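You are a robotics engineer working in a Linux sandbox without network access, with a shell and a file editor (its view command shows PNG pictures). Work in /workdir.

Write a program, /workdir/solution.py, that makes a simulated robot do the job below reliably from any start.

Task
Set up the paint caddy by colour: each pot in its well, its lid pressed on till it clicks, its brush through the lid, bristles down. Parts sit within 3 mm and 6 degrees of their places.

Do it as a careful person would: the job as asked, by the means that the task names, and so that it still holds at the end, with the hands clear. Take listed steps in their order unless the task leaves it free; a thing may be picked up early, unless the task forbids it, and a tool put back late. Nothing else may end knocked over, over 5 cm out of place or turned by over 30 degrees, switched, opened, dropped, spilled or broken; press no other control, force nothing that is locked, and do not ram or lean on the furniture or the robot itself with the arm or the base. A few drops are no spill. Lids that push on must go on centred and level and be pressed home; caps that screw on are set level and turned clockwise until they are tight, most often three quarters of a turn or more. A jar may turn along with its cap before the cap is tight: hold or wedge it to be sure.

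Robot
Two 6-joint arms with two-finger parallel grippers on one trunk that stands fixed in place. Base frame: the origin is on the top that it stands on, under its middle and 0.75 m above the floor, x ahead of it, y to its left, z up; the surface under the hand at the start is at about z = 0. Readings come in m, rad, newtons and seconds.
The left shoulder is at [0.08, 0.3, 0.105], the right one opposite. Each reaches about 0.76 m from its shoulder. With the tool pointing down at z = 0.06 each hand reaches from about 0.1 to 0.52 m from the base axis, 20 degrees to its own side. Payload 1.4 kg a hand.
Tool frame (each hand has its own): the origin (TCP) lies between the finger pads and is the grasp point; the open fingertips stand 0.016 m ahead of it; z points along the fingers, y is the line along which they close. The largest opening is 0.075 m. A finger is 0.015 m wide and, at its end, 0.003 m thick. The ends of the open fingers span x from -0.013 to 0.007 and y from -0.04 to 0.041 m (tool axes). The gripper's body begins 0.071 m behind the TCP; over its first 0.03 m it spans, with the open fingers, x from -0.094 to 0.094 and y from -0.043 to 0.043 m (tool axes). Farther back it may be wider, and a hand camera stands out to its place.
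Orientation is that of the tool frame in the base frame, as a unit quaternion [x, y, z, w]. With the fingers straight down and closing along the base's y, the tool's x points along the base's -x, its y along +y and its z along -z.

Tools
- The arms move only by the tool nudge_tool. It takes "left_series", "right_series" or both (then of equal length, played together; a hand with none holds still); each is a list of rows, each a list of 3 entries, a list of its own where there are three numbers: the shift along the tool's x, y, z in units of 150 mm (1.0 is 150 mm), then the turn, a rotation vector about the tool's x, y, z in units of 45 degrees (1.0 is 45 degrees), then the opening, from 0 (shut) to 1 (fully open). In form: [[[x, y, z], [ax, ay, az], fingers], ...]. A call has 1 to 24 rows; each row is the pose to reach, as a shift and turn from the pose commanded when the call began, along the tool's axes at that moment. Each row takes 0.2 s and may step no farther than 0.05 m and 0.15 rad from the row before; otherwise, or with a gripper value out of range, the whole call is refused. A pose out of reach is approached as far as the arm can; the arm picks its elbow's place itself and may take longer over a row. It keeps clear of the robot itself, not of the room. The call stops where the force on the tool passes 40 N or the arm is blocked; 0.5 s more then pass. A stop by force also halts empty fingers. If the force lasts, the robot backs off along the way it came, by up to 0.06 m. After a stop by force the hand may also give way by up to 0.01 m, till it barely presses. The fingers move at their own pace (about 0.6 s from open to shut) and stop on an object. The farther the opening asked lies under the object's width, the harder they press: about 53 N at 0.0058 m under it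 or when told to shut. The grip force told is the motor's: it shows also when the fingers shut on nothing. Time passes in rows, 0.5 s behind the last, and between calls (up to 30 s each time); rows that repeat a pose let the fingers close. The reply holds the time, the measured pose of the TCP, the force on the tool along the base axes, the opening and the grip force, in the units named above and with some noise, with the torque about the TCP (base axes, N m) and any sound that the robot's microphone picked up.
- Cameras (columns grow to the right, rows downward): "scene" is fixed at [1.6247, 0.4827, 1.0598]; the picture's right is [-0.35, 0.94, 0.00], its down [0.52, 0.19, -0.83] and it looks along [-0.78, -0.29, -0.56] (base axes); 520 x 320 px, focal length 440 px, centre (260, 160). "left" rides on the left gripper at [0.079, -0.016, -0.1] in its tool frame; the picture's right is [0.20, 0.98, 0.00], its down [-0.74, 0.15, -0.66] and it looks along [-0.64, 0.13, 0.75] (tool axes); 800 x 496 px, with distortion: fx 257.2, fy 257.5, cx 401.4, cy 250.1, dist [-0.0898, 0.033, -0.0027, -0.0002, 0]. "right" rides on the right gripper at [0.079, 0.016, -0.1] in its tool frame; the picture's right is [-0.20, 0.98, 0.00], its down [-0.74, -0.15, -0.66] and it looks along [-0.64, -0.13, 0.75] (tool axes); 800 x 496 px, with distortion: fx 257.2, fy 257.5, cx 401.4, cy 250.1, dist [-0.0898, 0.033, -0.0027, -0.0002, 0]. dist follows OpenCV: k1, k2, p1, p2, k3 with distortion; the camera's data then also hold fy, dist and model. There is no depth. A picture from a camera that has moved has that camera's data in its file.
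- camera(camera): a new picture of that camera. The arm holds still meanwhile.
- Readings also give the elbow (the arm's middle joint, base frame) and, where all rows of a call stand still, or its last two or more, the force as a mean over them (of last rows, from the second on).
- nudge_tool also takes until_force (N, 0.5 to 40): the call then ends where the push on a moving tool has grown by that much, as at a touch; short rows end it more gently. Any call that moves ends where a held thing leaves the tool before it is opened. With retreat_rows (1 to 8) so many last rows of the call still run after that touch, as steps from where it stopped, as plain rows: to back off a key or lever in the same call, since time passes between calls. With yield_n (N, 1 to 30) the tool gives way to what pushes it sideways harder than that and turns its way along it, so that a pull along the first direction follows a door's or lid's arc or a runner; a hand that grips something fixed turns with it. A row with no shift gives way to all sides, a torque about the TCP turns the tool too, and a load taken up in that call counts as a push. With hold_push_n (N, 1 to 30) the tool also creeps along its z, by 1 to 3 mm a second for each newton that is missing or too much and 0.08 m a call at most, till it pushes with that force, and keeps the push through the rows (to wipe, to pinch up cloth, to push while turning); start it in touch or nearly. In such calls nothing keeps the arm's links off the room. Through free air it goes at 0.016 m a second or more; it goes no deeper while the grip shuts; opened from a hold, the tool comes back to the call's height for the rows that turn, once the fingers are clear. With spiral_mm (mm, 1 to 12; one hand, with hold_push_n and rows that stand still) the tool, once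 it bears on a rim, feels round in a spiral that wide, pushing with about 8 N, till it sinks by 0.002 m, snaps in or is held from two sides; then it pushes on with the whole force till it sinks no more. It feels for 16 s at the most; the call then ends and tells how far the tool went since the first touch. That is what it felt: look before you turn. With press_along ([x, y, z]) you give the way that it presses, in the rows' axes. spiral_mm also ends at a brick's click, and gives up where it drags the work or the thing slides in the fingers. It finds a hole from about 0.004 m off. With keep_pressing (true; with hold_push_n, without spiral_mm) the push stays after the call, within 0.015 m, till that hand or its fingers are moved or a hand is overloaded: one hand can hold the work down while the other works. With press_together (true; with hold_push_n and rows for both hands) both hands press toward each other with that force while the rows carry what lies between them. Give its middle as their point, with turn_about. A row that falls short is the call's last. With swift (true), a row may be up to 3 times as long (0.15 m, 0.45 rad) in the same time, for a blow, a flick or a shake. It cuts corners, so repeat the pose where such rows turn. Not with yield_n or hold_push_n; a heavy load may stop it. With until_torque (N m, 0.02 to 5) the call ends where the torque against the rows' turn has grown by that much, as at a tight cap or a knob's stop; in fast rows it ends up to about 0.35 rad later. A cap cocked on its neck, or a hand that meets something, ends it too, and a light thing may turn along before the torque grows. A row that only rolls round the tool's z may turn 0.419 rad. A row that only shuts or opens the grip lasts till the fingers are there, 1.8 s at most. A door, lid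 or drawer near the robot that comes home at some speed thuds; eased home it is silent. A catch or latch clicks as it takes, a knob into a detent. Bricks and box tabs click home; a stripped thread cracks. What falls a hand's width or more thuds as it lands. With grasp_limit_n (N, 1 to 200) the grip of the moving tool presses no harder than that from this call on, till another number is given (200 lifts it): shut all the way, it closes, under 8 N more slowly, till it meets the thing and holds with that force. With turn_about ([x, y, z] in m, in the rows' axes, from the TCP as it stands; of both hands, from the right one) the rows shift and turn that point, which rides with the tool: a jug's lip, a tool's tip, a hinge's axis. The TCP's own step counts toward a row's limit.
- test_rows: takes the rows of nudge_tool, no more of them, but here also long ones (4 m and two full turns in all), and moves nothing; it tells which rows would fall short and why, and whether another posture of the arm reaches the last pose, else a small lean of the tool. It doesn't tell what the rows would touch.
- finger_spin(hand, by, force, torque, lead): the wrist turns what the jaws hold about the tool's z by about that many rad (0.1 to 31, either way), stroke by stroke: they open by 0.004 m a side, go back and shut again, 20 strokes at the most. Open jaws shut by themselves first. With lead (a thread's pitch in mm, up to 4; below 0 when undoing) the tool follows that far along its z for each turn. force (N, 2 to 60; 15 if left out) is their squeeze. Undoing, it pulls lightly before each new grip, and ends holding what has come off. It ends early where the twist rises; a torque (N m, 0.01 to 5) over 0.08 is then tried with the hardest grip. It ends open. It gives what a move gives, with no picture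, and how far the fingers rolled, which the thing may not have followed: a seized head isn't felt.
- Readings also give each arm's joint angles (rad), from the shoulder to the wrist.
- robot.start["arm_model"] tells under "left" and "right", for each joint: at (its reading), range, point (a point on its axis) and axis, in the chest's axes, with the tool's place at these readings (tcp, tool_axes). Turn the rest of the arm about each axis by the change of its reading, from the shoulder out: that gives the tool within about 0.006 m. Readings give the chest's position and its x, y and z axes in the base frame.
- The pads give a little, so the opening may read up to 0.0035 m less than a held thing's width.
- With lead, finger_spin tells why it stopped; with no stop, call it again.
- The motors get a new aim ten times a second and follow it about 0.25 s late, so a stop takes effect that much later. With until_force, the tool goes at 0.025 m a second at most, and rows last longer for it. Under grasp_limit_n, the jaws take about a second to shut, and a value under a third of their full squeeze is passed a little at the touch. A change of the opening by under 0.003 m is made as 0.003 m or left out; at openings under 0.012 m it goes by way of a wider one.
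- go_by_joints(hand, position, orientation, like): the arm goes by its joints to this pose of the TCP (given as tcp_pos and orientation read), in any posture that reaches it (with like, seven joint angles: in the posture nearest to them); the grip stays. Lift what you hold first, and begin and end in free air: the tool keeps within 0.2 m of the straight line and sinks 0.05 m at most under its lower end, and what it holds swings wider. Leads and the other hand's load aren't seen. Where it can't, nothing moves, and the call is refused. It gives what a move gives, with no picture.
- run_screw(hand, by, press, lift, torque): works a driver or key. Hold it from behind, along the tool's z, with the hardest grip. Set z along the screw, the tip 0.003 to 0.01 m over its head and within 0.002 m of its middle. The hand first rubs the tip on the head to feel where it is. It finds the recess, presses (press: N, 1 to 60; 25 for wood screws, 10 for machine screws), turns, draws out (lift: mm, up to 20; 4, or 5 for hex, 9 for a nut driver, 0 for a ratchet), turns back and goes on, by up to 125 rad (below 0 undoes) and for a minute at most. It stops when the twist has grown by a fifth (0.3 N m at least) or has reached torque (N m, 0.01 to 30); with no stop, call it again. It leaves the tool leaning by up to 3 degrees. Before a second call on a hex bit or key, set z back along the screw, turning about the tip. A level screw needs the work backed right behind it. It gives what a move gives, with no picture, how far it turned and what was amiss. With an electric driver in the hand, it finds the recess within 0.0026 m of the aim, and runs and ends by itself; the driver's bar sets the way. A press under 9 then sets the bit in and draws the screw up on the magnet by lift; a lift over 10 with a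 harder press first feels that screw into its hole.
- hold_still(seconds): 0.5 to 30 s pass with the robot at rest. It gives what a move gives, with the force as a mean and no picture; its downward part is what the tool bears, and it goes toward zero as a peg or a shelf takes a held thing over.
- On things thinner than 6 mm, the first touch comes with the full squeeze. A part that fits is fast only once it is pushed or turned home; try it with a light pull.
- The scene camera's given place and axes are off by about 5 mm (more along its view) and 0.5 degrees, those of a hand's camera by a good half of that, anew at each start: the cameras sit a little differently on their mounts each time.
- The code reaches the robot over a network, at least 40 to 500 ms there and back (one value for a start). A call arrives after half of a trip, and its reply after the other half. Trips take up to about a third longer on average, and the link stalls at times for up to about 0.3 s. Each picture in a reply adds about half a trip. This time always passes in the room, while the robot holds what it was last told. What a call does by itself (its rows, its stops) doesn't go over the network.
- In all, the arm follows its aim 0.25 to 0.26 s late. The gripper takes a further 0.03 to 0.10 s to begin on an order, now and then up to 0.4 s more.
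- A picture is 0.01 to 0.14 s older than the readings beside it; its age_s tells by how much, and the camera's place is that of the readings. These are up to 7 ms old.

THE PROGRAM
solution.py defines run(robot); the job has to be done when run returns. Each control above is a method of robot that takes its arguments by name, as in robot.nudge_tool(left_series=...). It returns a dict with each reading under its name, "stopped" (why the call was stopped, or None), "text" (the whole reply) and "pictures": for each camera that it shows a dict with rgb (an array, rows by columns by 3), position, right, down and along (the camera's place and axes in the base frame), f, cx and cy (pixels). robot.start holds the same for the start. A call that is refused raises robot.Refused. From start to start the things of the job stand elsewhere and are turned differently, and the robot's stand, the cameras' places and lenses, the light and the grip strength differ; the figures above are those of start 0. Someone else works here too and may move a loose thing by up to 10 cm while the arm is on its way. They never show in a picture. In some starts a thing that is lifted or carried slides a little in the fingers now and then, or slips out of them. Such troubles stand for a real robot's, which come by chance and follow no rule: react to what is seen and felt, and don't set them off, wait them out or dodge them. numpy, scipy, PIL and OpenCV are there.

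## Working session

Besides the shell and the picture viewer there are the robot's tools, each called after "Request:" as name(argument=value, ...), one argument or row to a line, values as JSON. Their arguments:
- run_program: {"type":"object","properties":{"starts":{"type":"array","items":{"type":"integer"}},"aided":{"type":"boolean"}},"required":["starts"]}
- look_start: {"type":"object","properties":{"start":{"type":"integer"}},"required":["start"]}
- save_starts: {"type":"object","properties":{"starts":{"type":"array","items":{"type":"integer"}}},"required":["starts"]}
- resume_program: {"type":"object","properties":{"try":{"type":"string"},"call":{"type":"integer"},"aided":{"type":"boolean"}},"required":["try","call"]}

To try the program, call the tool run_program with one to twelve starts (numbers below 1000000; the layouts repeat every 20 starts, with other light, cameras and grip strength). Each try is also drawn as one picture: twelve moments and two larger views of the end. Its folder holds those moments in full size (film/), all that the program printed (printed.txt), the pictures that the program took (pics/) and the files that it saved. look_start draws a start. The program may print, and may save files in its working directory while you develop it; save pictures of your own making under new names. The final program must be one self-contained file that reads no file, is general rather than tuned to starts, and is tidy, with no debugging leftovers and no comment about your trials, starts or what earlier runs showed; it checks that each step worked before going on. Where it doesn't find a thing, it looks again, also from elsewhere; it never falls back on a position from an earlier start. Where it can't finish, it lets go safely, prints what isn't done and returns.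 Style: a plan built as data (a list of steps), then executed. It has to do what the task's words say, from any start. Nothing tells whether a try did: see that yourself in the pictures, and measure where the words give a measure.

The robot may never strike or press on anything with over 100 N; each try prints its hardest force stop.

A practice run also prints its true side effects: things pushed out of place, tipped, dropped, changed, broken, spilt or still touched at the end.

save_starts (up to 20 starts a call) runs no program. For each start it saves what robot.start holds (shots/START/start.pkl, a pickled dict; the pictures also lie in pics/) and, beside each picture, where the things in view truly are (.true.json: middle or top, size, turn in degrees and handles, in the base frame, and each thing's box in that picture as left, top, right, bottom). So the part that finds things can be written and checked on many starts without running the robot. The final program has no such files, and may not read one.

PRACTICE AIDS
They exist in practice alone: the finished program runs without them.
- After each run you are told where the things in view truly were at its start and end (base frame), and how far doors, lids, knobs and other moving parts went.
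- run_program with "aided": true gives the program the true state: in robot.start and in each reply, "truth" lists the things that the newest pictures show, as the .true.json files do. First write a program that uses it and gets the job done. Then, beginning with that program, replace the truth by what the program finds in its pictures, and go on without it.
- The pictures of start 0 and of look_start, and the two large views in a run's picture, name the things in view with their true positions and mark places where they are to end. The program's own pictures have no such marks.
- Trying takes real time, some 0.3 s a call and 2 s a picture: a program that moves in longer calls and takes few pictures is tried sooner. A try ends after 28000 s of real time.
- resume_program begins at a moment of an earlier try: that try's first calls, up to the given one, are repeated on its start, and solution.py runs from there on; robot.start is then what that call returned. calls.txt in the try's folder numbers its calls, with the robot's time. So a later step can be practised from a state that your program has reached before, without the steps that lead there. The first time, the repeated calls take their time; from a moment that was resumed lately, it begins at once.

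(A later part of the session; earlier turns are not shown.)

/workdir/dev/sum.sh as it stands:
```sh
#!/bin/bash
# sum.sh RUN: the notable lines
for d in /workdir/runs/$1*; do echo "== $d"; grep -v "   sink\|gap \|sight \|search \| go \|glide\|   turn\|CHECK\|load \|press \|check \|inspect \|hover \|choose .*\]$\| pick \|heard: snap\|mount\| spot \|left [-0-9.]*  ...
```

```bash
cd /workdir; cat dev/mock.py dev/mocks.sh; cat dev/t_stage.py dev/t_budget.py dev/t_trace.py
```

```text
"""mock.py LAYOUT [events...]: run solution.py on a kinematic toy robot (logic test only). events: drop:KIND:COLOUR:POSE  move:KIND:COLOUR  slide:KIND:COLOUR"""
import sys,pickle,json,glob,os,time,numpy as np,cv2,shutil
G={}; exec(compile(open(os.environ.get('SOL','/workdir/solution.py')).read(),'/workdir/solution.py','exec'),G); globals().update({k:v for k,v in G.items() if not k.startswith('__')})
N=int(sys.argv[1]); EV=[a.split(':') for a in sys.argv[2:] if ':' in a]
start=pickle.load(open(f'/workdir/shots/{N}/start.pkl','rb'))
tr=json.load(open(glob.glob(f'/workdir/shots/{N}/pics/*scene*.true.json')[0])); tr=tr['things'] if 'things' in tr else tr
RGB=dict(red=(190,35,35),orange=(235,110,30),yellow=(240,195,35),green=(45,130,50),blue=(40,85,170),purple=(110,50,150))
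rng=np.random.default_rng(N)
cad=[t for t in tr if 'caddy' in t['name']]
by=[t['centre'][1] for t in tr if 'brush' in t['name']]
cc=cad[0]['centre'] if cad else [.39 if [t for t in tr if "brush" in t["name"]][0]["centre"][0]<.3 else .26,np.mean(by),0]
CAD=pose((cc[0],cc[1],CADDY_TOP)); W=dict(zip(COLOURS,carry(CAD,WELLS)))
things=[]
for kind in KINDS:
    cs=[t['centre'] for t in tr if kind in t['name']]
    k=0
    while len(cs)<6:
        k+=1; c=np.mean(cs,0)+np.r_[rng.uniform(-.13,.13,2),0]*(1+k/1000)
        if min(distance(c[:2],np.array(t['centre'][:2])) for t in tr+[{'centre':x} for x in cs])>.08-k*1e-5 and abs(c[1]-cc[1])>.19 and .17<c[0]<.49: cs.append(c)
    things+=[Thing(kind,col,pose((c[0],c[1],MAT))) for col,c in zip(rng.permutation(COLOURS),cs)]
SL=[t.frame.copy() for t in things if t.kind=='brush']
get=lambda k,c:[t for t in things if t.kind==k and t.colour==c][0]
class Robot:
    replay=True
    class Refused(Exception): pass
    def __init__(s):
        s.start=start; s.t=0; s.a={n:Arm(s,n) for n in ('left','right')}; s.np=0
        for a in s.a.values(): a.cmd=a.reading.copy(); a.pos=a.reading.copy(); a.gap=.075; a.f=0; a.load=None; a.worst=1
    def reply(s,text='',stopped=None):
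        r=dict(stopped=stopped,text=text,time=s.t,pictures={},heard='snap' if 'snap' in text else None)
        for n,a in s.a.items():
            r.update({n+'_tcp_pos':a.pos[:3,3].tolist(),n+'_orientation':Rotation.from_matrix(a.pos[:3,:3]).as_quat().tolist(),n+'_finger_gap':a.gap,n+'_ft_force':[0,0,a.f],n+'_joint angles':np.insert(a.joints_for(a.pos),2,0).tolist(),n+'_grasp_force':53. if a.load else 0.})
        return r
    def support(s,t):
        foot=t.frame[:3,3]
        if lean(t.frame)>20: return -1
        for c,w in W.items():
            d=distance(foot[:2],w[:2]); pot=get('pot',c); inw=distance(pot.frame[:2,3],w[:2])<.003 and pot is not t
            if t.kind=='pot' and d<.002: return SEAT['pot']
            if t.kind=='lid' and inw and d<.05:
                return (SEAT['lid']+(0 if getattr(t,'clicked',0) else .002)) if distance(foot[:2],pot.frame[:2,3])<.0015 else MOUTH['lid']
            if t.kind=='brush' and inw and d<.03: return SEAT['brush'] if d<.008 else MOUTH['brush']
        return CADDY_TOP if (np.abs(foot[:2]-CAD[:2,3])<CADDY_HALF[:2]).all() else MAT
    def go_by_joints(s,hand,position,orientation,like):
        a=s.a[hand]; a.cmd=pose(position,Rotation.from_quat(orientation).as_matrix()); a.pos=a.cmd.copy(); s.t+=1; return s.reply()
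    def hold_still(s,seconds): s.t+=seconds; return s.reply()
    def nudge_tool(s,**kw):
        (key,rows),=kw.items(); a=s.a[key.split('_')[0]]; base=a.cmd; text=''; assert 1<=len(rows)<=24
        s.t+=.7
        for sh,ro,g in rows:
            new=base@pose(np.array(sh)*.15,turn(np.array(ro)*np.pi/4)); st=step_to(new,a.cmd); s.t+=.2
            if np.linalg.norm(st[3:])>.05 or np.linalg.norm(st[:3])>.15 or not 0<=g<=1: raise s.Refused('row too long')
            q=a.joints_for(new)
            if not ((q>a.limits[:,0])&(q<a.limits[:,1])).all(): return s.reply('hand out of reach')
            if a.leeway(q[None],a.gap)[0]<-.003: print('MOCK HIT self'); return s.reply('hand out of reach')
            before=a.pos; a.cmd=new; a.pos=new.copy(); a.f=0
            if a.load:
                t=a.load; t.frame=a.pos@a.rel; sup=s.support(t); low=t.frame[2,3]
                was=getattr(t,'rests',None); t.rests=None
                if was is not None and low<was+1e-4:
                    a.pos=before; t.frame=a.pos@a.rel; t.rests=was; a.f=800*(was-low)
                elif low<sup-1e-4 and sup>0:
                    a.f=800*(sup-low); a.pos=raised(before,sup-(before@a.rel)[2,3]) if sup-low>.008 else raised(a.pos,sup-low); t.frame=a.pos@a.rel; t.rests=sup
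                if t.kind=='lid' and t.rests and .05<t.rests<.07 and a.f>14 and not getattr(t,'clicked',0):
                    t.clicked=1; t.rests-=.002; a.pos=raised(a.pos,-.002); t.frame=a.pos@a.rel; text='heard: snap'
                for e in list(EV):
                    if e[1:3]==[t.kind,t.colour] and t.frame[2,3]>a.lifted+.05:
                        if e[0]=='drop':
                            EV.remove(e); a.load=None; a.gap=0; m=t.middle*(1,1,0)+np.r_[rng.uniform(-.02,.02,2),0]; an=rng.uniform(0,6.3); ax=np.r_[np.cos(an),np.sin(an),0]
                            if t.kind=='brush': m=m+(-.045,0,0); ax=np.r_[0,np.sign(ax[0]),0]
                            t.frame={'up':pose(m+UP*MAT),'lying':standing(m-ax*t.height/2+UP*(MAT+t.radius),ax),'flipped':standing(m+UP*(MAT+t.height),-UP)}[e[3]]
                            print('MOCK drop',t,desc(t.frame)); return s.reply(stopped='the held thing left the tool')
                        if e[0]=='slide':
                            EV.remove(e); a.rel=pose(PINCH)@pose((0,0,.003),turn([0,.15,0]))@pose(-PINCH)@a.rel; t.frame=a.pos@a.rel
            for e in list(EV):
                t=get(*e[1:3])
                if e[0]=='move' and distance(t.middle,a.pos[:3,3])<.13:
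                    EV.remove(e)
                    for _ in range(200):
                        p=t.frame[:3,3]+np.r_[rng.uniform(-.07,.07,2),0]
                        if min(distance(p[:2],o.middle[:2]) for o in things if o is not t)>.065 and abs(p[1]-cc[1])>.17: t.frame=pose(p); print('MOCK move',t,mm(p)); break
            want=g*.075; a.gap=want if not a.load else max(want,a.gap)
            if a.load and want>2*a.load.radius:
                t=a.load; a.load=None; t.rests=None; sup=s.support(t); print('MOCK release',t,desc(t.frame),'above %.1f'%mm(t.frame[2,3]-sup))
                if lean(t.frame)<20: t.frame=pose((*t.frame[:2,3],sup))
            elif not a.load and want<.004:
                for t in things:
                    p=carry(inverse(t.frame)@a.pos,PINCH[None])[0]
                    if np.hypot(*p[:2])<.011 and 0<p[2]<t.height+.003:
                        a.load=t; a.rel=inverse(a.pos)@t.frame; a.rel[1,3]-=carry(a.rel,UP[None]*p[2])[0,1]; a.gap=2*t.radius-.0015; a.lifted=t.frame[2,3]
            q=a.joints_for(a.pos)[None]; a.errors*=0
            sol=Solids([POLE,(raised(CAD,-CADDY_HALF[2]),CADDY_HALF,False)]+[t.solid() for t in things if t is not a.load and distance(t.middle,a.pos[:3,3])<.4 and not (a.gap<.004 and distance(t.middle,a.pos[:3,3])<.06)])
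            c=a.clearance(q,a.gap,sol,MAT-.003)[0]
            if c<-.002: print('MOCK HIT',a.name,'%.1f'%mm(c),mm(a.pos[:3,3]))
        return s.reply(text)
    def camera(s,camera):
        a=s.a[camera]; p=dict(start['pictures'][camera]); eye=a.pos@a.mount; s.t+=.25; s.np+=1
        im=np.full((496,800,3),135,np.uint8); v=View.__new__(View); v.focal=np.array([p['f'],p['fy']]); v.centre=np.array([p['cx'],p['cy']]); v.distortion=p['dist']; v.eye=eye
        def poly(pts,col):
            loc=(pts-eye[:3,3])@eye[:3,:3]; ok=(loc[:,2]>.012)&(np.abs(loc[:,:2]).max(1)<2.6*loc[:,2])
            if ok.sum()>3:
                m=np.zeros((496*2,1600),np.uint8); cv2.fillConvexPoly(big,cv2.convexHull(np.rint((v.pixels(pts[ok])*2+.5)*16).astype(np.int32)),col,cv2.LINE_8,4)
        big=np.full((992,1600,3),135,np.uint8)
        an=np.linspace(0,2*np.pi,48); circ=np.c_[np.cos(an),np.sin(an),0*an]
        def body(fr,prof,col):
            for (r0,h0),(r1,h1) in zip(prof,prof[1:]):
                n=max(1,int((h1-h0)/.015))
                for k in range(n): poly(carry(fr,np.vstack([circ*(r0+(r1-r0)*u/n)+UP*(h0+(h1-h0)*u/n) for u in (k,k+1)])),col)
        for c,w in W.items(): poly(w+circ*.0358,RGB[c])
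        items=[(t.middle,t) for t in things]+[(f[:3,3]+UP*.03,f) for f in SL]
        for m,t in sorted(items,key=lambda i:-distance(i[0][:2],eye[:2,3])+i[0][2]*.05):
            if not isinstance(t,Thing): body(t,PROFILES['sleeve'],(190,170,150)); continue
            prof=PROFILES[t.kind]; z=t.frame[2,3]
            if t.kind=='brush' and z<.03 and lean(t.frame)<20: prof=[(.0052,(.069 if z<.012 else .077)-z)]+prof[1:]
            if t.kind=='pot' and .012<z<.03 and lean(t.frame)<20: prof=[(.025,.037-z),prof[-1]]
            body(t.frame,prof,RGB[t.colour])
        for h in FINGER_HULLS:
            for side in (-1,1): poly(carry(a.pos,(h+[0,a.gap/2,0])*[1,side,1]),(45,45,45))
        im=cv2.GaussianBlur(cv2.resize(big,(800,496),interpolation=cv2.INTER_AREA),(0,0),.6); im[380:,250:550]=(52,50,51)
        cv2.imwrite(f'{s.np:03d}.png',im[...,::-1])
        p['rgb']=im; p.update(position=eye[:3,3],right=eye[:3,0],down=eye[:3,1],along=eye[:3,2]); return dict(stopped=None,text='',pictures={camera:p})
D=f'/tmp/mock{N}'; shutil.rmtree(D,ignore_errors=True); os.makedirs(D); os.chdir(D)
if 'ov' in sys.argv: os.makedirs('/tmp/ov',exist_ok=True); G['KEEP_DIR']='/tmp/ov'
r=Robot()
if 'prof' in sys.argv:
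    import cProfile,pstats; cProfile.run('G["run"](r)','/tmp/prof'); pstats.Stats('/tmp/prof').sort_stats('cumtime').print_stats(50)
else: G['run'](r)
bad=[f'{t} {desc(pose(-np.r_[W[t.colour][:2],SEAT[t.kind]])@t.frame)}' for t in things if distance(t.frame[:3,3],np.r_[W[t.colour][:2],SEAT[t.kind]])>.003 or (t.kind=='lid' and not getattr(t,'clicked',0))]
print('MOCK END t=%.0f pics=%d'%(r.t,r.np),'bad:',len(bad),bad[:4])
#!/bin/bash
# mocks.sh N N ...: mock runs, two at a time -> /tmp/m/N.txt
cp /workdir/solution.py /tmp/sol_mock.py; mkdir -p /tmp/m
printf '%s\n' "$@" | xargs -P2 -I{} sh -c 'OMP_NUM_THREADS=1 SOL=/tmp/sol_mock.py timeout 400 python3 /workdir/dev/mock.py {} > /tmp/m/{}.txt 2>&1'
for n in "$@"; do echo "$n: $(grep -c relay /tmp/m/$n.txt) relays, $(grep -c 'MOCK HIT' /tmp/m/$n.txt) hits, $(grep -c TROUBLE /tmp/m/$n.txt) troubles, maxcost $(grep -o 'cost [0-9.inf]*' /tmp/m/$n.txt | cut -c6- | sort -g | tail -1) $(grep 'MOCK END' /tmp/m/$n.txt | cut -c1-120)"; done
import pickle,glob,sys,re,numpy as np
np.set_printoptions(precision=1,suppress=True,linewidth=200)
rows=[];B=[]
for d in sorted(sum([glob.glob('runs/%s*'%a) for a in sys.argv[1:]],[])):
    st,log=pickle.load(open(d+'/log.pkl','rb'))
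    if not st.get('truth') or 'start35' in d or '010_start18' in d: continue
    L=open(d+'/printed.txt').read().splitlines()
    cad=[l for l in L if '] caddy [' in l][0]; x,y=map(float,re.search(r'caddy \[ *([-\d.]+) +([-\d.]+)',cad).groups())
    yc=round((y/1000-.025)/.05)*.05+.025; xc=.39 if x>320 else .26
    wells=np.array([(xc+i*.044,yc+j*.088) for i in(-1,1) for j in(-1,0,1)])
    num=lambda l:int(re.match(r'\[(\d+)',l).group(1))
    for i,l in enumerate(L):
        m=re.search(r'\] left [-\d.]+ (\w+) (lid|brush) $',l)
        if not m: continue
        n=num(l); kind=m.group(2); pl=[k for k in L[i:i+25] if 'placed' in k]
        if not pl: continue
        e=num(pl[0]); hv=num([k for k in L[:i] if 'hover' in k][-1])
        side=[s for s in('left','right') if s+'_series' in log[n-1][1]][0]
        tcp=np.array(log[n-1][2][side+'_tcp_pos'][:2]); w=wells[np.linalg.norm(wells-tcp,axis=1).argmin()]
        rad=w-(.06,.3 if side=='left' else -.3); rad/=np.linalg.norm(rad); tan=np.array([-rad[1],rad[0]])*(1 if side=='right' else -1)
        def off(k,name='pot'):
            t=min((t for t in log[k-1][2]['truth'] if name in t['name']),key=lambda t:np.linalg.norm(t['centre'][:2]-w)); p=(t['centre'][:2]-w)*1000
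            return [p@rad,p@tan]
        if kind=='lid': rows.append([off(k) for k in (hv,n,n+1,e-4,e-3,e-2,e-1)])
        else: B.append([off(hv),off(e)]+[off(k,'brush') for k in (n,e-2,e)])
for names,a in ((['hover','last sink','first press','click','relaxed','opened','lifted'],rows),(['pot before','pot after','brush last sink','opened','lifted'],B)):
    a=np.array(a); print(len(a))
    for k,nm in enumerate(names): print('%-16s'%nm,a[:,k].mean(0),a[:,k].std(0),'rms %.2f'%np.sqrt((a[:,k]**2).sum(1).mean()))
exec(open('/workdir/dev/lib.py').read())
import re
R={}
vec=lambda s:np.array([float(v) for v in re.findall(r'-?\d+\.?\d*',s)])
for run in sys.argv[1:]:
    d=glob.glob("/workdir/runs/%03d_start%s"%(int(run.split("_")[0]),run.split("_")[1]))[0]
    st,log=pickle.load(open(d+'/log.pkl','rb')); L=open(d+'/printed.txt').read().splitlines()
    num=lambda l:int(re.match(r'\[(\d+)',l).group(1)); pic=lambda l:int(re.search(r' p(\d+) ',l).group(1))
    for i,l in enumerate(L):
        m=re.search(r'\] left [-\d.]+ (\w+) (pot|lid|brush) $',l)
        if not m: continue
        c,kind=m.groups(); j=max(k for k in range(i) if 'hover' in L[k])
        job,arm,eye,last,tr=pickle.load(open(f'/tmp/st/{run}/s{pic(l)+1:03d}.pkl','rb')); T=job.table; t=T.parts[kind,c]
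        yc=round((T.caddy[1,3]-.025)/.05)*.05+.025; xc=.39 if T.caddy[0,3]>.32 else .26
        M=pose((xc,yc,CADDY_TOP),np.eye(3) if T.caddy[0,0]>0 else turn(UP*np.pi))@inverse(T.caddy)
        seat=T.seat(t); aim=seat.copy()
        if kind!='pot': aim[:2]=T.beneath(t)[-1].frame[:2,3]
        if distance(t.frame[:3,3],seat)>.02: continue
        fw=unit(-arm.here[:3,0]*(1,1,0)); A=np.array([fw,np.cross(UP,fw)*(1 if arm.name=='right' else -1)])[:,:2]
        def true(n,p):
            x=[np.array(x['centre']) for x in log[n-1][2]['truth'] if kind in x['name']]
            x=min(x,key=lambda x:distance(x,p)); return x if distance(x,p)<.012 else None
        hv=vec(L[j].split(kind)[1].split('TRUE')[0]); axis=np.r_[np.radians(hv[3:5]),1]
        mine=carry(M,(aim+hv[:3]/1000+axis*t.height/2)[None])[0]; th=true(num(L[j]),mine)
        sinks=[k for k in L[j:i] if 'sink' in k]
        if th is None or not sinks: continue
        row=[A@mm(th-mine)[:2]]
        top=[k for k in sinks if vec(k.split('sink')[1])[3]>(MOUTH[kind]-SEAT[kind])*1000]
        for k in (top[-1] if top else sinks[0],sinks[-1]):
            v=vec(k.split('sink')[1]); mine=carry(M,(aim+v[1:4]/1000+np.r_[v[5],-v[4],1000]/1000*t.height/2)[None])[0]; tt=true(num(k),mine)
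            row.append(A@mm(tt-mine)[:2] if tt is not None else np.full(2,np.nan))
        row.append(A@v[1:3]); row.append(A@mm(aim-seat)[:2])
        R.setdefault((kind,arm.name),[]).append(row)
for k in sorted(R):
    a=np.array(R[k]); print(k,len(a))
    for i,nm in enumerate(['true-mine hover','true-mine mouth','true-mine bottom','servo','aim']): print('    %-18s'%nm,np.nanmean(a[:,i],0),np.nanstd(a[:,i],0))
    print('    %-18s'%'drift',np.nanmean(a[:,1]-a[:,0],0),np.nanstd(a[:,1]-a[:,0],0))
import pickle,sys,numpy as np
np.set_printoptions(precision=1,suppress=True,linewidth=200)
d,kind,a,b=sys.argv[1],sys.argv[2],int(sys.argv[3]),int(sys.argv[4])
xy=np.array([float(v) for v in sys.argv[5:7]])
st,log=pickle.load(open('runs/'+d+'/log.pkl','rb'))
for i in range(a,b+1):
    n,kw,r=log[i-1]
    ts=[t for t in r.get('truth') or [] if kind in t['name']]
    t=min(ts,key=lambda t:np.linalg.norm(np.array(t['centre'][:2])-xy))
    print(i,n,r.get('time'),t['centre'],t['tilt'],t['foot_top_z'],t['size'],[ (s,np.array(r[s+'_tcp_pos'])*1000,r[s+'_finger_gap']) for s in('left','right') if s+'_series' in kw])
```

```bash
cd /workdir; bash dev/sum.sh 013_start30 170 | head -90; bash dev/sum.sh 013_start35 170 | head -70
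```

```text
== /workdir/runs/013_start30
[32 p13 86s] caddy [378.3  17.5  37. ] ax[0. 0.] ['red', 'orange', 'yellow', 'green', 'blue', 'purple'] [array([ 33.1, -11.1,  -1.9,   8.5,   6.8, -37.2,  30.7, -16.8,  -
[157 p27 285s] left 17.9 blue pot BLOCKED
[205 p33 352s] GONE yellow lid <0 s0.00 c1.00>
[205 p33 352s] MOVED yellow lid [ 202.7 -328.4   17.4] -> [ 253.  -242.3    9.2] ax[0. 0.]
yellow lid: things have moved
[205 p33 352s] TROUBLE None
[472 p61 748s] MOVED purple brush [239.5  47.1  83.6] -> [249.8  36.   10.8] ax[ 0. -0.]
purple brush: things have moved
[472 p61 748s] TROUBLE None
[503 p64 785s] GONE purple brush <14 s0.23 c0.81>
[503 p64 785s] placed purple brush False home False 
[503 p64 785s] find purple brush
[507 p65 797s] MOVED purple brush [330.8 -68.   97. ] -> [343.6 -75.6  22.9] ax[-15.2   8. ]
[509 p66 802s] GONE purple brush <1 s0.02 c0.75>
purple brush: it isn't where it was
[509 p66 802s] TROUBLE None
[510 p66 804s] find purple brush
[514 p68 812s] GONE purple brush <1 s0.02 c0.77>
purple brush: it isn't where it was
[514 p68 812s] TROUBLE None
[515 p68 814s] find purple brush
[519 p70 822s] GONE purple brush <1 s0.02 c0.76>
purple brush: it isn't where it was
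[519 p70 822s] TROUBLE None
[582 p77 901s] find purple brush
[586 p79 910s] GONE purple brush <1 s0.02 c0.75>
purple brush: it isn't where it was
[586 p79 910s] TROUBLE None
[587 p79 912s] find purple brush
[591 p81 919s] GONE purple brush <1 s0.02 c0.77>
purple brush: it isn't where it was
[591 p81 919s] TROUBLE None
[592 p81 921s] find purple brush
[596 p83 928s] GONE purple brush <1 s0.02 c0.72>
purple brush: it isn't where it was
[596 p83 928s] TROUBLE None
[597 p83 930s] find purple brush
[601 p85 937s] GONE purple brush <1 s0.02 c0.73>
purple brush: it isn't where it was
[601 p85 937s] TROUBLE None
[602 p85 939s] find purple brush
[606 p87 947s] GONE purple brush <1 s0.02 c0.68>
purple brush: it isn't where it was
[606 p87 947s] TROUBLE None
[609 p88 952s] find yellow lid
[613 p89 967s] find purple brush
[619 p91 985s] GONE purple brush <1 s0.02 c0.73>
purple brush: it isn't where it was
[619 p91 985s] TROUBLE None
[620 p91 986s] find purple brush
[624 p93 994s] GONE purple brush <1 s0.02 c0.77>
purple brush: it isn't where it was
[624 p93 994s] TROUBLE None
[625 p93 996s] find purple brush
[629 p95 1004s] GONE purple brush <1 s0.02 c0.77>
purple brush: it isn't where it was
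[629 p95 1004s] TROUBLE None
[630 p95 1006s] find purple brush
[634 p97 1013s] GONE purple brush <1 s0.02 c0.72>
purple brush: it isn't where it was
[634 p97 1013s] TROUBLE None
[635 p97 1015s] find purple brush
[639 p99 1023s] GONE purple brush <1 s0.02 c0.76>
purple brush: it isn't where it was
[639 p99 1023s] TROUBLE None
Not done: yellow lid, purple brush.
real 1973 cpu 146
== /workdir/runs/013_start35
[35 p13 81s] caddy [383.7 -77.6  37. ] ax[0. 0.] ['red', 'orange', 'yellow', 'green', 'blue', 'purple'] [array([ 16.8,  -4.8,  -0.3,  20.7,  28.2,  35.9,  11.2,   9. ,  -
[223 p34 355s] REPLY nudge_tool None ["right hand out of reach, approached as far as the arm can: row 1 (row 1: the arm can't take that pose from this posture; short by 0
yellow lid: the right arm was stopped: out of reach
[224 p34 356s] TROUBLE None
[227 p35 360s] MOVED yellow lid [ 431.5 -162.2   61.4] -> [ 426.8 -165.8   60.6] ax[-0. -0.]
[402 p51 595s] TROUBLE None
[410 p52 606s] left 40.8 yellow lid BLOCKED
[418 p53 616s] left 41.9 yellow lid BLOCKED
[423 p54 623s] left 42.2 yellow lid BLOCKED
[428 p55 630s] left 42.6 yellow lid BLOCKED
[435 p56 638s] left 41.8 yellow lid BLOCKED
[440 p57 645s] left 42.5 yellow lid BLOCKED
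[445 p58 652s] left 42.6 yellow lid BLOCKED
[451 p59 660s] left 41.9 yellow lid BLOCKED
[458 p60 670s] left 41.3 yellow lid BLOCKED
[463 p61 677s] left 42.7 yellow lid BLOCKED
[470 p62 686s] left 40.0 yellow lid BLOCKED
[475 p63 692s] left 42.0 yellow lid BLOCKED
[481 p64 700s] left 39.9 yellow lid BLOCKED
[488 p65 710s] left 47.9 yellow lid BLOCKED
[507 p67 731s] GONE yellow lid <6 s0.13 c0.66>
[507 p67 731s] MOVED yellow lid [ 298.2 -439.2   58.3] -> [ 260.3 -422.3   52.4] ax[-0.7  3.2]
yellow lid: things have moved
[507 p67 731s] TROUBLE None
[587 p74 836s] left 18.9 yellow lid BLOCKED
[621 p78 881s] left 19.1 yellow lid BLOCKED
[660 p80 935s] TROUBLE None
[668 p81 946s] left 42.2 yellow lid BLOCKED
[676 p82 955s] left 42.4 yellow lid BLOCKED
[684 p83 964s] left 41.9 yellow lid BLOCKED
[695 p86 982s] left 41.9 yellow lid BLOCKED
[703 p87 995s] left 42.5 yellow lid BLOCKED
[709 p88 1003s] left 42.7 yellow lid BLOCKED
[716 p89 1012s] left 42.5 yellow lid BLOCKED
[724 p90 1022s] left 40.7 yellow lid BLOCKED
[730 p91 1031s] left 42.6 yellow lid BLOCKED
[737 p92 1040s] left 42.2 yellow lid BLOCKED
[742 p93 1047s] left 42.6 yellow lid BLOCKED
[747 p94 1053s] left 42.6 yellow lid BLOCKED
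[753 p95 1061s] left 41.7 yellow lid BLOCKED
[758 p96 1068s] left 42.6 yellow lid BLOCKED
[763 p97 1075s] left 42.5 yellow lid BLOCKED
[768 p98 1081s] left 42.7 yellow lid BLOCKED
[774 p99 1090s] left 43.3 yellow lid BLOCKED
[779 p100 1097s] left 43.4 yellow lid BLOCKED
[784 p101 1104s] left 42.8 yellow lid BLOCKED
[789 p102 1111s] left 42.9 yellow lid BLOCKED
[794 p103 1118s] left 41.7 yellow lid BLOCKED
[799 p104 1125s] left 41.6 yellow lid BLOCKED
[804 p105 1132s] left 41.4 yellow lid BLOCKED
[811 p106 1140s] left 41.2 yellow lid BLOCKED
[821 p109 1154s] left 40.0 yellow lid BLOCKED
[830 p112 1165s] left 40.0 yellow lid BLOCKED
[839 p115 1176s] left 40.4 yellow lid BLOCKED
[848 p118 1188s] left 39.8 yellow lid BLOCKED
[857 p121 1200s] left 39.7 yellow lid BLOCKED
[866 p124 1212s] left 40.2 yellow lid BLOCKED
[875 p127 1224s] left 39.9 yellow lid BLOCKED
[884 p130 1236s] left 40.0 yellow lid BLOCKED
Traceback (most recent call last):
  File "solution.py", line 1450, in run
    _run(_Logged(robot))
    ~~~~^^^^^^^^^^^^^^^^
  File "solution.py", line 1412, in run
    action(*arguments)
    ~~~~~~^^^^^^^^^^^^
  File "solution.py", line 1357, in set_up
    self.put(arm, foot)
    ~~~~~~~~^^^^^^^^^^^
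```

```bash
cd /workdir; python3 dev/t_final.py 013 012; sed -n '/choose [a-z]* brush/,$p' runs/013_start28/printed.txt | head -90 | cut -c1-200
```

```text
runs/012_start13 0.39 -0.1255
  pot    (-1 -1)    (-0 +1)    (-1 +2)    (-2 +1)    (-1 +1)    (+0 +2)  
  lid       ...        ...     (-1 +2)    (-2 +1)    (-1 +1)    (+0 +2)  
  brush  (-1 -2)    (+1 -1)    (-1 +3)    (-1 +2)    (-1 +2)    (+0 +2)  
runs/012_start18 0.26 0.125
  pot    (+1 -1)    (+1 -1)    (+1 +0)    (+0 -1)    (+1 +0)    (+0 +0)  
  lid    (+1 -1)    (+1 -1)    (+1 +0)    (+0 -1)       ...        ...   
  brush  (-0 -1)    (+2 -1)t1  (+1 +0)    (+1 -2)    (+2 +0)    (-1 +0)  
runs/012_start5 0.39 -0.1755
  pot    (+1 +0)    (+1 -1)    (+1 +2)    (+0 -2)    (+1 +1)    (+1 +1)  
  lid       ...        ...     (+1 +2)    (+0 -2)    (+1 +1)    (+1 +1)  
  brush  (+2 +0)    (+2 -1)    (+2 +2)    (+0 -2)    (+2 +2)    (+2 +2)t1
runs/012_start9 0.39 -0.07500000000000001
  pot    (-0 +1)    (+1 +1)    (+1 +2)    (+1 +0)    (+1 +1)    (+0 +0)  
  lid       ...        ...     (+1 +2)    (+1 +0)    (+1 +1)    (+0 +0)  
  brush  (+1 +0)    (+1 +1)    (+2 +2)    (+0 -1)    (+1 +3)    (+0 +0)  
runs/013_start28 0.39 -0.07500000000000001
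  pot    (-0 +0)    (-0 +1)    (-1 +0)    (+0 +0)    (+0 +0)    (+1 +1)  
  lid       ...        ...     (-1 +0)    (+0 +0)    (+0 +0)    (+1 +1)  
  brush  (-1 -1)    (+1 +2)    (+1 +2)t3  (+0 +0)    (+1 +1)    (+3 +1)  
runs/013_start30 0.39 0.024999999999999994
  pot    (+1 +0)    (+1 +2)    (-0 +2)    (+0 +0)    (+0 +2)    (+0 +0)  
  lid       ...        ...     (-0 +2)    (+0 +0)    (+0 +2)    (+0 +0)  
  brush  (-7 +4)t18  (+1 +2)    (-0 +3)    (+0 -1)    (+1 +3)    (-1 -1)  
runs/013_start32 0.39 -0.024999999999999994
  pot    (-0 +1)    (+1 +2)    (-0 +2)    (-1 -1)    (-1 +1)    (+1 +1)  
  lid       ...        ...     (-0 +2)    (-1 -1)    (-1 +1)    (+1 +1)  
  brush  (+1 -0)    (+1 +3)    (+1 +2)    (+0 -0)    (+0 +2)    (+1 +2)  
runs/013_start34 0.39 -0.07500000000000001
  pot    (-0 +1)    (-0 +2)    (+1 +2)    (+0 +0)    (+1 +1)    (+1 +2)  
  lid       ...        ...     (+1 +2)    (+0 +0)    (+1 +1)    (+1 +2)  
  brush  (-0 +1)    (+2 +1)    (+2 +2)    (+0 -1)    (+1 +2)    (+1 +2)t1
runs/013_start35 brush missing
runs/013_start35 0.39 -0.07500000000000001
  pot    (+2 +1)    (+2 +1)    (+1 +1)    (-4 +4)t3  (+3 +2)    (+1 +2)  
  lid       ...        ...        ...     (-2 +4)t3     ...        ...   
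  brush     ...        ...        ...        ...        ...        ...   
runs/013_start36 0.39 -0.07500000000000001
  pot    (-1 +1)    (+1 +0)    (+1 +1)    (-1 +0)    (+2 +0)    (+1 +2)  
  lid       ...        ...     (+1 +1)    (-1 +0)    (+2 +0)    (+1 +2)  
  brush  (-0 +0)    (+2 +0)    (+2 +2)    (-1 -1)    (+3 -1)    (+1 +2)  
runs/013_start37 0.39 -0.07500000000000001
  pot    (-0 +1)    (-0 +1)    (-0 +2)    (-1 +0)    (+0 +1)    (+1 +1)  
  lid       ...        ...     (-0 +2)    (-1 +0)    (+0 +1)    (+1 +1)  
  brush  (-0 +0)    (+1 +1)    (-0 +1)    (-1 +0)    (+0 +0)    (+2 +2)  
runs/013_start39 0.39 -0.07500000000000001
  pot    (-0 +1)    (+1 +1)    (+1 +1)    (+0 +1)    (+1 +1)    (+0 +1)  
  lid       ...        ...     (+1 +1)    (+0 +1)    (+1 +1)    (+0 +1)  
  brush  (+1 +0)t1  (+2 +1)    (+2 +2)    (+1 +1)    (+1 +2)    (+0 +3)  
pot 0 11 [0.2 0.6] [0.8 0.5]
pot 1 11 [0.7 1. ] [0.6 0.8]
pot 2 11 [0.4 1.5] [0.8 0.6]
pot 3 11 [-0.7  0.3] [1.3 1.3]
pot 4 11 [0.6 0.9] [1.1 0.6]
pot 5 11 [0.6 1.1] [0.5 0.7]
lid 2 10 [0.3 1.5] [0.8 0.6]
lid 3 11 [-0.5  0.3] [0.9 1.3]
lid 4 10 [0.4 0.8] [0.9 0.6]
lid 5 10 [0.6 1. ] [0.5 0.7]
brush 0 9 [ 0.3 -0.1] [0.9 0.7]
brush 1 10 [1.4 1. ] [0.5 1.1]
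brush 2 10 [1.1 2. ] [1.  0.5]
brush 3 10 [-0.2 -0.3] [0.6 0.9]
brush 4 10 [0.9 1.5] [1.  1.2]
brush 5 10 [0.9 1.4] [1.1 1.1]
[373 p50 610s] choose yellow brush [259.3 -96.2   8.6] ax[-0.  0.] right cost 5.8 tilt 30.0 yaw 75.0  [ 445.2 -154.3   21. ]
[373 p50 610s] go right 3 [[353.0, 17.0, 121.0], [288.0, -63.0, 205.0], [258.0, -101.0, 204.0]]
[375 p51 615s] sight right <165 s1.00 c0.43> off [ 1.6 -2.2 -2.3  0.7 -0.4 -0.2]
[375 p51 615s] pick yellow brush [260.4 -95.    8.1] ax[ 0. -0.] change [ 0.9  0.6 -0.   1.2  1.1 -0.5] hand off [ -2.3 -13.4  -1.6   1.9   2.9  67.6]
[376 p51 617s]    turn [-2.1 -2.2 60.6] [-4.7  8.3 -0.1] [0.5 1.1 2.2]
[377 p51 618s]    sink 50.0 [-1.6 -1.6 49.1] [1.  4.2 1.8] [-0.1  0.6  1.2]
[378 p51 619s]    sink 43.6 [ 0.   0.5 43.9] [ 4.9 -3.3  1.2] [-0.4  0.  -0.6]
[379 p51 620s]    sink 31.9 [-0.2 -0.2 31.5] [0.2 0.4 5.2] [ 0.   0.9 -0.1]
[380 p51 622s]    sink 19.5 [ 1.1  0.5 20.3] [ 1.4 -1.1  4.9] [0.9 0.9 1.6]
[381 p51 623s]    sink 8.3 [-0.3  0.2  8.4] [ 4.1 -2.1  7.8] [1.  0.4 1.1]
[382 p51 624s]    sink 0.0 [ 0.1 -0.6 -0.5] [2.8 0.  5.4] [1.1 1.8 1.5]
[383 p51 625s] gap 9.4
[384 p51 627s] gap 9.4
[384 p51 627s] go right 2 [[260.0, -102.0, 211.0], [440.0, -156.0, 248.0]]
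[385 p51 630s] gap 9.4
[386 p52 630s] load yellow brush <62 s0.83 c0.65> swell 0.15 slip [-4.1  2.4  2.4  0.1  0.1 -0.3]
[386 p52 630s] sight right <45 s1.00 c0.12> off [-1.   0.8 -4.6  0.6 -1.7 -0.4]
[386 p52 630s] hover yellow brush [-2.5  3.9 98.7] ax[-0.1 -0.7] TRUE mid [ 432. -159.  196.] tilt 1 mine-true [11.1  6.6 -1.7]
[387 p52 632s]    glide [-5.4  2.7 74.5] [ 3.5 27.1 13.3] [3.4 1.1 3.2]
[388 p52 633s]    turn [ 1.6 -2.  69.6] [-5.6 -8.2 -0.5] [0.5 0.6 0.5]
[389 p52 634s]    sink 63.5 [-0.  -0.8 63.4] [-5.9 -8.2  1.4] [2.8 1.4 2.6]
[390 p52 635s]    sink 60.1 [-1.1 -1.5 58.2] [-9.2 -2.5  0.7] [-1.3 -1.3 -2.6]
[391 p52 636s]    sink 57.5 [-1.  -1.3 58.3] [-9.1 -2.5  0.7] [-0.3  0.1 -0.1]
[392 p52 637s]    sink 57.5 [ 2.2  1.  58.1] [ -2.5 -13.9   2. ] [2.3 0.3 2.3]
[393 p52 638s]    sink 57.5 [ 1.4  0.5 57.8] [ -5.9 -10.2   3.1] [1.1 0.3 0.7]
[394 p52 639s]    sink 49.8 [-3.2 -1.1 47.6] [-11.    3.5   2.6] [1.4 1.2 1.8]
[395 p52 640s]    sink 39.6 [-1.7 -1.  40.6] [-13.3   2.6   4.3] [4.5 1.6 1.7]
[396 p52 641s]    sink 32.6 [ 0.7 -0.3 32.1] [-9.7 -2.5  2.6] [2.2 1.1 1.7]
[397 p52 642s]    sink 24.1 [-1.2 -0.2 22.8] [-11.1   1.2   4.7] [3.3 1.1 1.4]
[398 p52 643s]    sink 14.8 [ 0.8  0.8 16.6] [-10.   -0.5   2.7] [ 1.2 -0.7  1.8]
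[399 p52 644s]    sink 8.6 [ 0.  -1.1  7.4] [-10.9   1.7  -3.8] [2.2 1.1 0.9]
[400 p52 645s]    sink 0.0 [-0.5 -0.5  0.4] [-9.  -0.3 -1. ] [2.1 0.8 0.3]
[400 p52 645s] left 0.4 yellow brush 
[400 p52 645s] gap 9.4
[403 p53 648s] sight right <60 s0.98 c0.16> off [-1.4  1.2 -2.7 -0.2 -0.7 -0.4]
[403 p53 648s] check yellow brush [ 0.6 -0.4 -0.1] ax[-0.5 -0.3] <61 s1.00 c0.79>
[403 p53 648s] placed yellow brush True home True TRUE mid [ 434. -164.   96.] tilt 0 mine-true [11.1  7.9 -0.1]
CHECKPOINT 403
[403 p53 648s] choose orange brush [258.9   5.3   8.7] ax[-0.  0.] right cost 5.8 tilt 35.0 yaw 82.0  [443.6 -67.7  21. ]
[403 p53 648s] go right 2 [[440.0, -158.0, 220.0], [258.0, -0.0, 204.0]]
[405 p54 654s] sight right <83 s1.00 c0.22> off [ 3.4 -1.2  3.6 -0.4  2.  -0.8]
[405 p54 654s] pick orange brush [258.5   4.2   8.2] ax[-0.  0.] change [-0.1 -0.4 -0.  -0.4 -1.1 -0.5] hand off [-18.8   4.9 -22.8   3.6  -2.4  64.1]
[406 p54 656s]    turn [-1.2 -0.5 57.6] [-6.4 -1.2  6.6] [0.7 0.2 1.1]
[407 p54 658s]    sink 48.3 [-0.8 -0.3 47.9] [5.  0.8 7.8] [1.2 2.1 1.3]
[408 p54 658s]    sink 43.0 [-0.5  0.7 42.6] [ 9.3 -2.  11.4] [-0.8  0.6 -0.4]
[409 p54 660s]    sink 30.6 [ 0.4 -0.2 29.8] [3.5 2.1 8.2] [1.  1.2 2.3]
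[410 p54 661s]    sink 17.8 [ 0.2 -0.4 18.8] [4.9 0.7 7.8] [0.5 1.3 1.1]
[411 p54 662s]    sink 6.8 [0.7 0.8 8. ] [ 7.9 -2.4  8.2] [1.5 1.2 0.5]
[412 p54 663s]    sink 0.0 [-0.6 -0.8 -1.6] [4.9 0.8 7.8] [-0.2 -0.8  0.4]
[413 p54 664s] gap 9.4
[414 p54 666s] gap 9.2
[414 p54 666s] go right 2 [[256.0, -3.0, 212.0], [438.0, -71.0, 247.0]]
[415 p54 670s] gap 9.2
[416 p55 670s] load orange brush <69 s0.92 c0.65> swell 0.20 slip [-4.7  9.4  3.4  0.6 -0.  -0.9]
[416 p55 670s] sight right <12 s1.00 c0.03> off [-0.3  0.4 -0.8  1.5 -1.6 -0.1]
[416 p55 670s] hover orange brush [-4.   1.8 98.9] ax[ 0.4 -0.2] TRUE mid [430. -72. 196.] tilt 1 mine-true [10.1  5.8 -1.1]
[417 p55 672s]    glide [-5.1  0.4 72.8] [-8.2 24.1 11.8] [3.  1.5 3.4]
[418 p55 672s]    turn [-0.  -0.3 67.9] [ 0.5 -4.9  4.7] [2.3 1.6 2.4]
[419 p55 674s]    sink 62.6 [-1.8 -0.5 60.2] [-0.5  3.3  1.2] [0.8 1.4 0.8]
[420 p55 674s]    sink 58.3 [-0.4  0.3 57.9] [2.3 0.2 1.5] [3.9 1.  2. ]
[421 p55 676s]    sink 49.9 [ 0.2 -0.8 48.4] [ 0.4  1.7 -0.7] [3.8 1.9 1.5]
[422 p55 676s]    sink 40.4 [-1.1 -1.4 40. ] [-0.1  3.5 -0.6] [3.  1.2 2.3]
[423 p55 678s]    sink 32.0 [-1.5 -1.  30.4] [-0.8  5.9 -0.9] [ 0.6  0.7 -0.1]
[424 p55 678s]    sink 22.4 [-0.3  0.3 23.2] [-0.7  3.4  1.2] [3.8 1.5 1.4]
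[425 p55 679s]    sink 15.2 [ 0.3 -0.7 13.8] [-2.6  5.4 -1.6] [2.5 1.3 0.5]
[426 p55 680s]    sink 5.8 [-0.   0.8  6.1] [-2.9  4.8  0.8] [3.1 1.9 1.3]
[427 p55 682s]    sink 0.0 [ 1.2 -0.1 -1.1] [-0.2  3.6 -0.6] [2.1 2.1 0.2]
[427 p55 682s] left -1.1 orange brush 
[427 p55 682s] gap 9.2
[430 p56 684s] sight right <25 s1.00 c0.07> off [-1.3  1.7 -1.4  0.6 -1.   0. ]
[430 p56 684s] check orange brush [ 0.3 -0.5 -0.1] ax[ 0.  -0.1] <63 s1.00 c0.82>
[430 p56 684s] placed orange brush True home True TRUE mid [435. -74.  96.] tilt 0 mine-true [ 8.9  6.  -0.1]
CHECKPOINT 430
[430 p56 684s] choose red brush [ 261.4 -145.4    7.4] ax[-0.  0.] left cost 7.6 tilt 40.0 yaw -68.0  [442.6  21.6  21. ]
[430 p56 684s] go right 2 [[438.0, -72.0, 217.0], [305.0, -414.0, 210.0]]
[431 p56 691s] go left 2 [[309.0, 415.0, 211.0], [259.0, -139.0, 202.0]]
[434 p57 699s] sight left <102 s1.00 c0.27> off [-8.3  3.8 -0.3  0.7 -0.2  1.8]
[434 p57 699s] pick red brush [ 261.9 -146.5    8.5] ax[0. 0.] change [-0.2  1.3 -0.   0.7 -1.   1.1] hand off [ 4.1  5.5  6.2 -3.8  7.  63.7]
[435 p57 701s]    sink 51.7 [-0.7  1.2 46. ] [-3.2  1.4  5. ] [ 1.1 -1.8  1.1]
[436 p57 702s]    sink 41.9 [ 0.  -0.3 42.2] [-10.4  -1.4   5.5] [ 1.6 -1.8  1.8]
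[437 p57 704s]    sink 30.2 [ 0.1 -0.4 28.6] [-7.4 -0.3  6.7] [ 0.4 -1.   0.7]
[438 p57 705s]    sink 16.6 [ 0.4  0.2 17.6] [-7.4 -0.3  6.7] [ 1.2 -2.9  1.5]
[439 p57 706s]    sink 5.6 [-0.   0.3  5.8] [-7.5 -0.3  6.7] [ 0.6 -1.2 -0.1]
[440 p57 707s]    sink 0.0 [0.1 0.1 1.3] [-10.4  -1.4   5.5] [ 0.5 -1.4  1.3]
[441 p57 708s]    sink 0.0 [-0.2 -0.4  0.5] [-11.5  -2.9   5.8] [ 1.  -1.3  0.6]
[442 p57 709s] gap 9.2
[443 p57 711s] gap 9.2
[443 p57 711s] go left 2 [[261.0, -140.0, 217.0], [438.0, 25.0, 248.0]]
[444 p57 714s] gap 9.2
[445 p58 714s] load red brush <76 s0.99 c0.68> swell -0.10 slip [-2.2  7.   1.9 -1.1  0.2 -1.7]
```

```bash
cd /workdir; export OMP_NUM_THREADS=1; python3 dev/t_stage.py 013 012 010; python3 dev/t_budget.py 13_28 13_30 13_32 13_34 13_36 13_37 13_39 12_5 12_9 12_13 12_18
```

```text
84
hover            [-0.3  0.5] [0.7 0.8] rms 1.22
last sink        [0.1 0.7] [0.8 0.7] rms 1.30
first press      [0.3 0.7] [0.8 0.7] rms 1.30
click            [0.3 0.8] [0.8 0.7] rms 1.36
relaxed          [0.6 0.7] [0.8 0.7] rms 1.39
opened           [0.6 0.5] [0.8 0.7] rms 1.27
lifted           [0.6 0.5] [0.8 0.7] rms 1.27
103
pot before       [0.6 0.3] [0.8 0.9] rms 1.39
pot after        [0.7 0.2] [0.9 0.8] rms 1.38
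brush last sink  [0.4 0.5] [1.6 1.3] rms 2.21
opened           [0.5 0.2] [1.8 1.2] rms 2.23
lifted           [0.5 0.1] [1.8 1.2] rms 2.24
('brush', 'left') 13
    true-mine hover    [0.5 1.3] [1.6 0.9]
    true-mine mouth    [-0.   0.9] [2.  1.1]
    true-mine bottom   [-0.2 -0. ] [2.1 1.2]
    servo              [0.1 0.1] [0.5 0.3]
    aim                [ 0.3 -0.4] [0.6 0.5]
    drift              [-0.5 -0.4] [0.8 0.9]
('brush', 'right') 63
    true-mine hover    [-0.   1.2] [1.2 1. ]
    true-mine mouth    [0.1 0.5] [1.3 1.2]
    true-mine bottom   [0.1 0.1] [1.2 1.2]
    servo              [0.1 0.1] [0.6 0.5]
    aim                [0.4 0.4] [0.6 0.6]
    drift              [ 0.2 -0.7] [0.5 0.9]
('lid', 'left') 4
    true-mine hover    [0.6 0.3] [0.5 0.5]
    true-mine mouth    [1.  0.2] [0.8 0.5]
    true-mine bottom   [ 1.1 -0.1] [0.4 0.8]
    servo              [0.5 0.2] [0.3 0.4]
    aim                [-0.   0.2] [0.6 0.2]
    drift              [ 0.4 -0.1] [0.3 0.6]
('lid', 'right') 40
    true-mine hover    [-0.   0.1] [0.6 0.4]
    true-mine mouth    [-0.   0.3] [0.8 0.7]
    true-mine bottom   [0.  0.4] [0.7 0.7]
    servo              [0.6 0.1] [0.4 0.4]
    aim                [-0.3  0.3] [0.6 0.6]
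    drift              [0.  0.2] [0.4 0.7]
('pot', 'left') 51
    true-mine hover    [-0.9  0.2] [0.6 0.5]
    true-mine mouth    [-1.9  0.4] [0.7 1.1]
    true-mine bottom   [-1.9  0.5] [0.7 1. ]
    servo              [ 1.  -0.2] [0.6 0.5]
    aim                [0. 0.] [0. 0.]
    drift              [-0.9  0.1] [0.8 1.1]
('pot', 'right') 15
    true-mine hover    [-1.2  0.1] [0.7 0.4]
    true-mine mouth    [-1.1 -0.5] [0.7 0.6]
    true-mine bottom   [-0.9 -0.9] [0.8 0.7]
    servo              [0.1 0.2] [0.5 0.3]
    aim                [0. 0.] [0. 0.]
    drift              [ 0.1 -0.6] [0.4 0.6]
```

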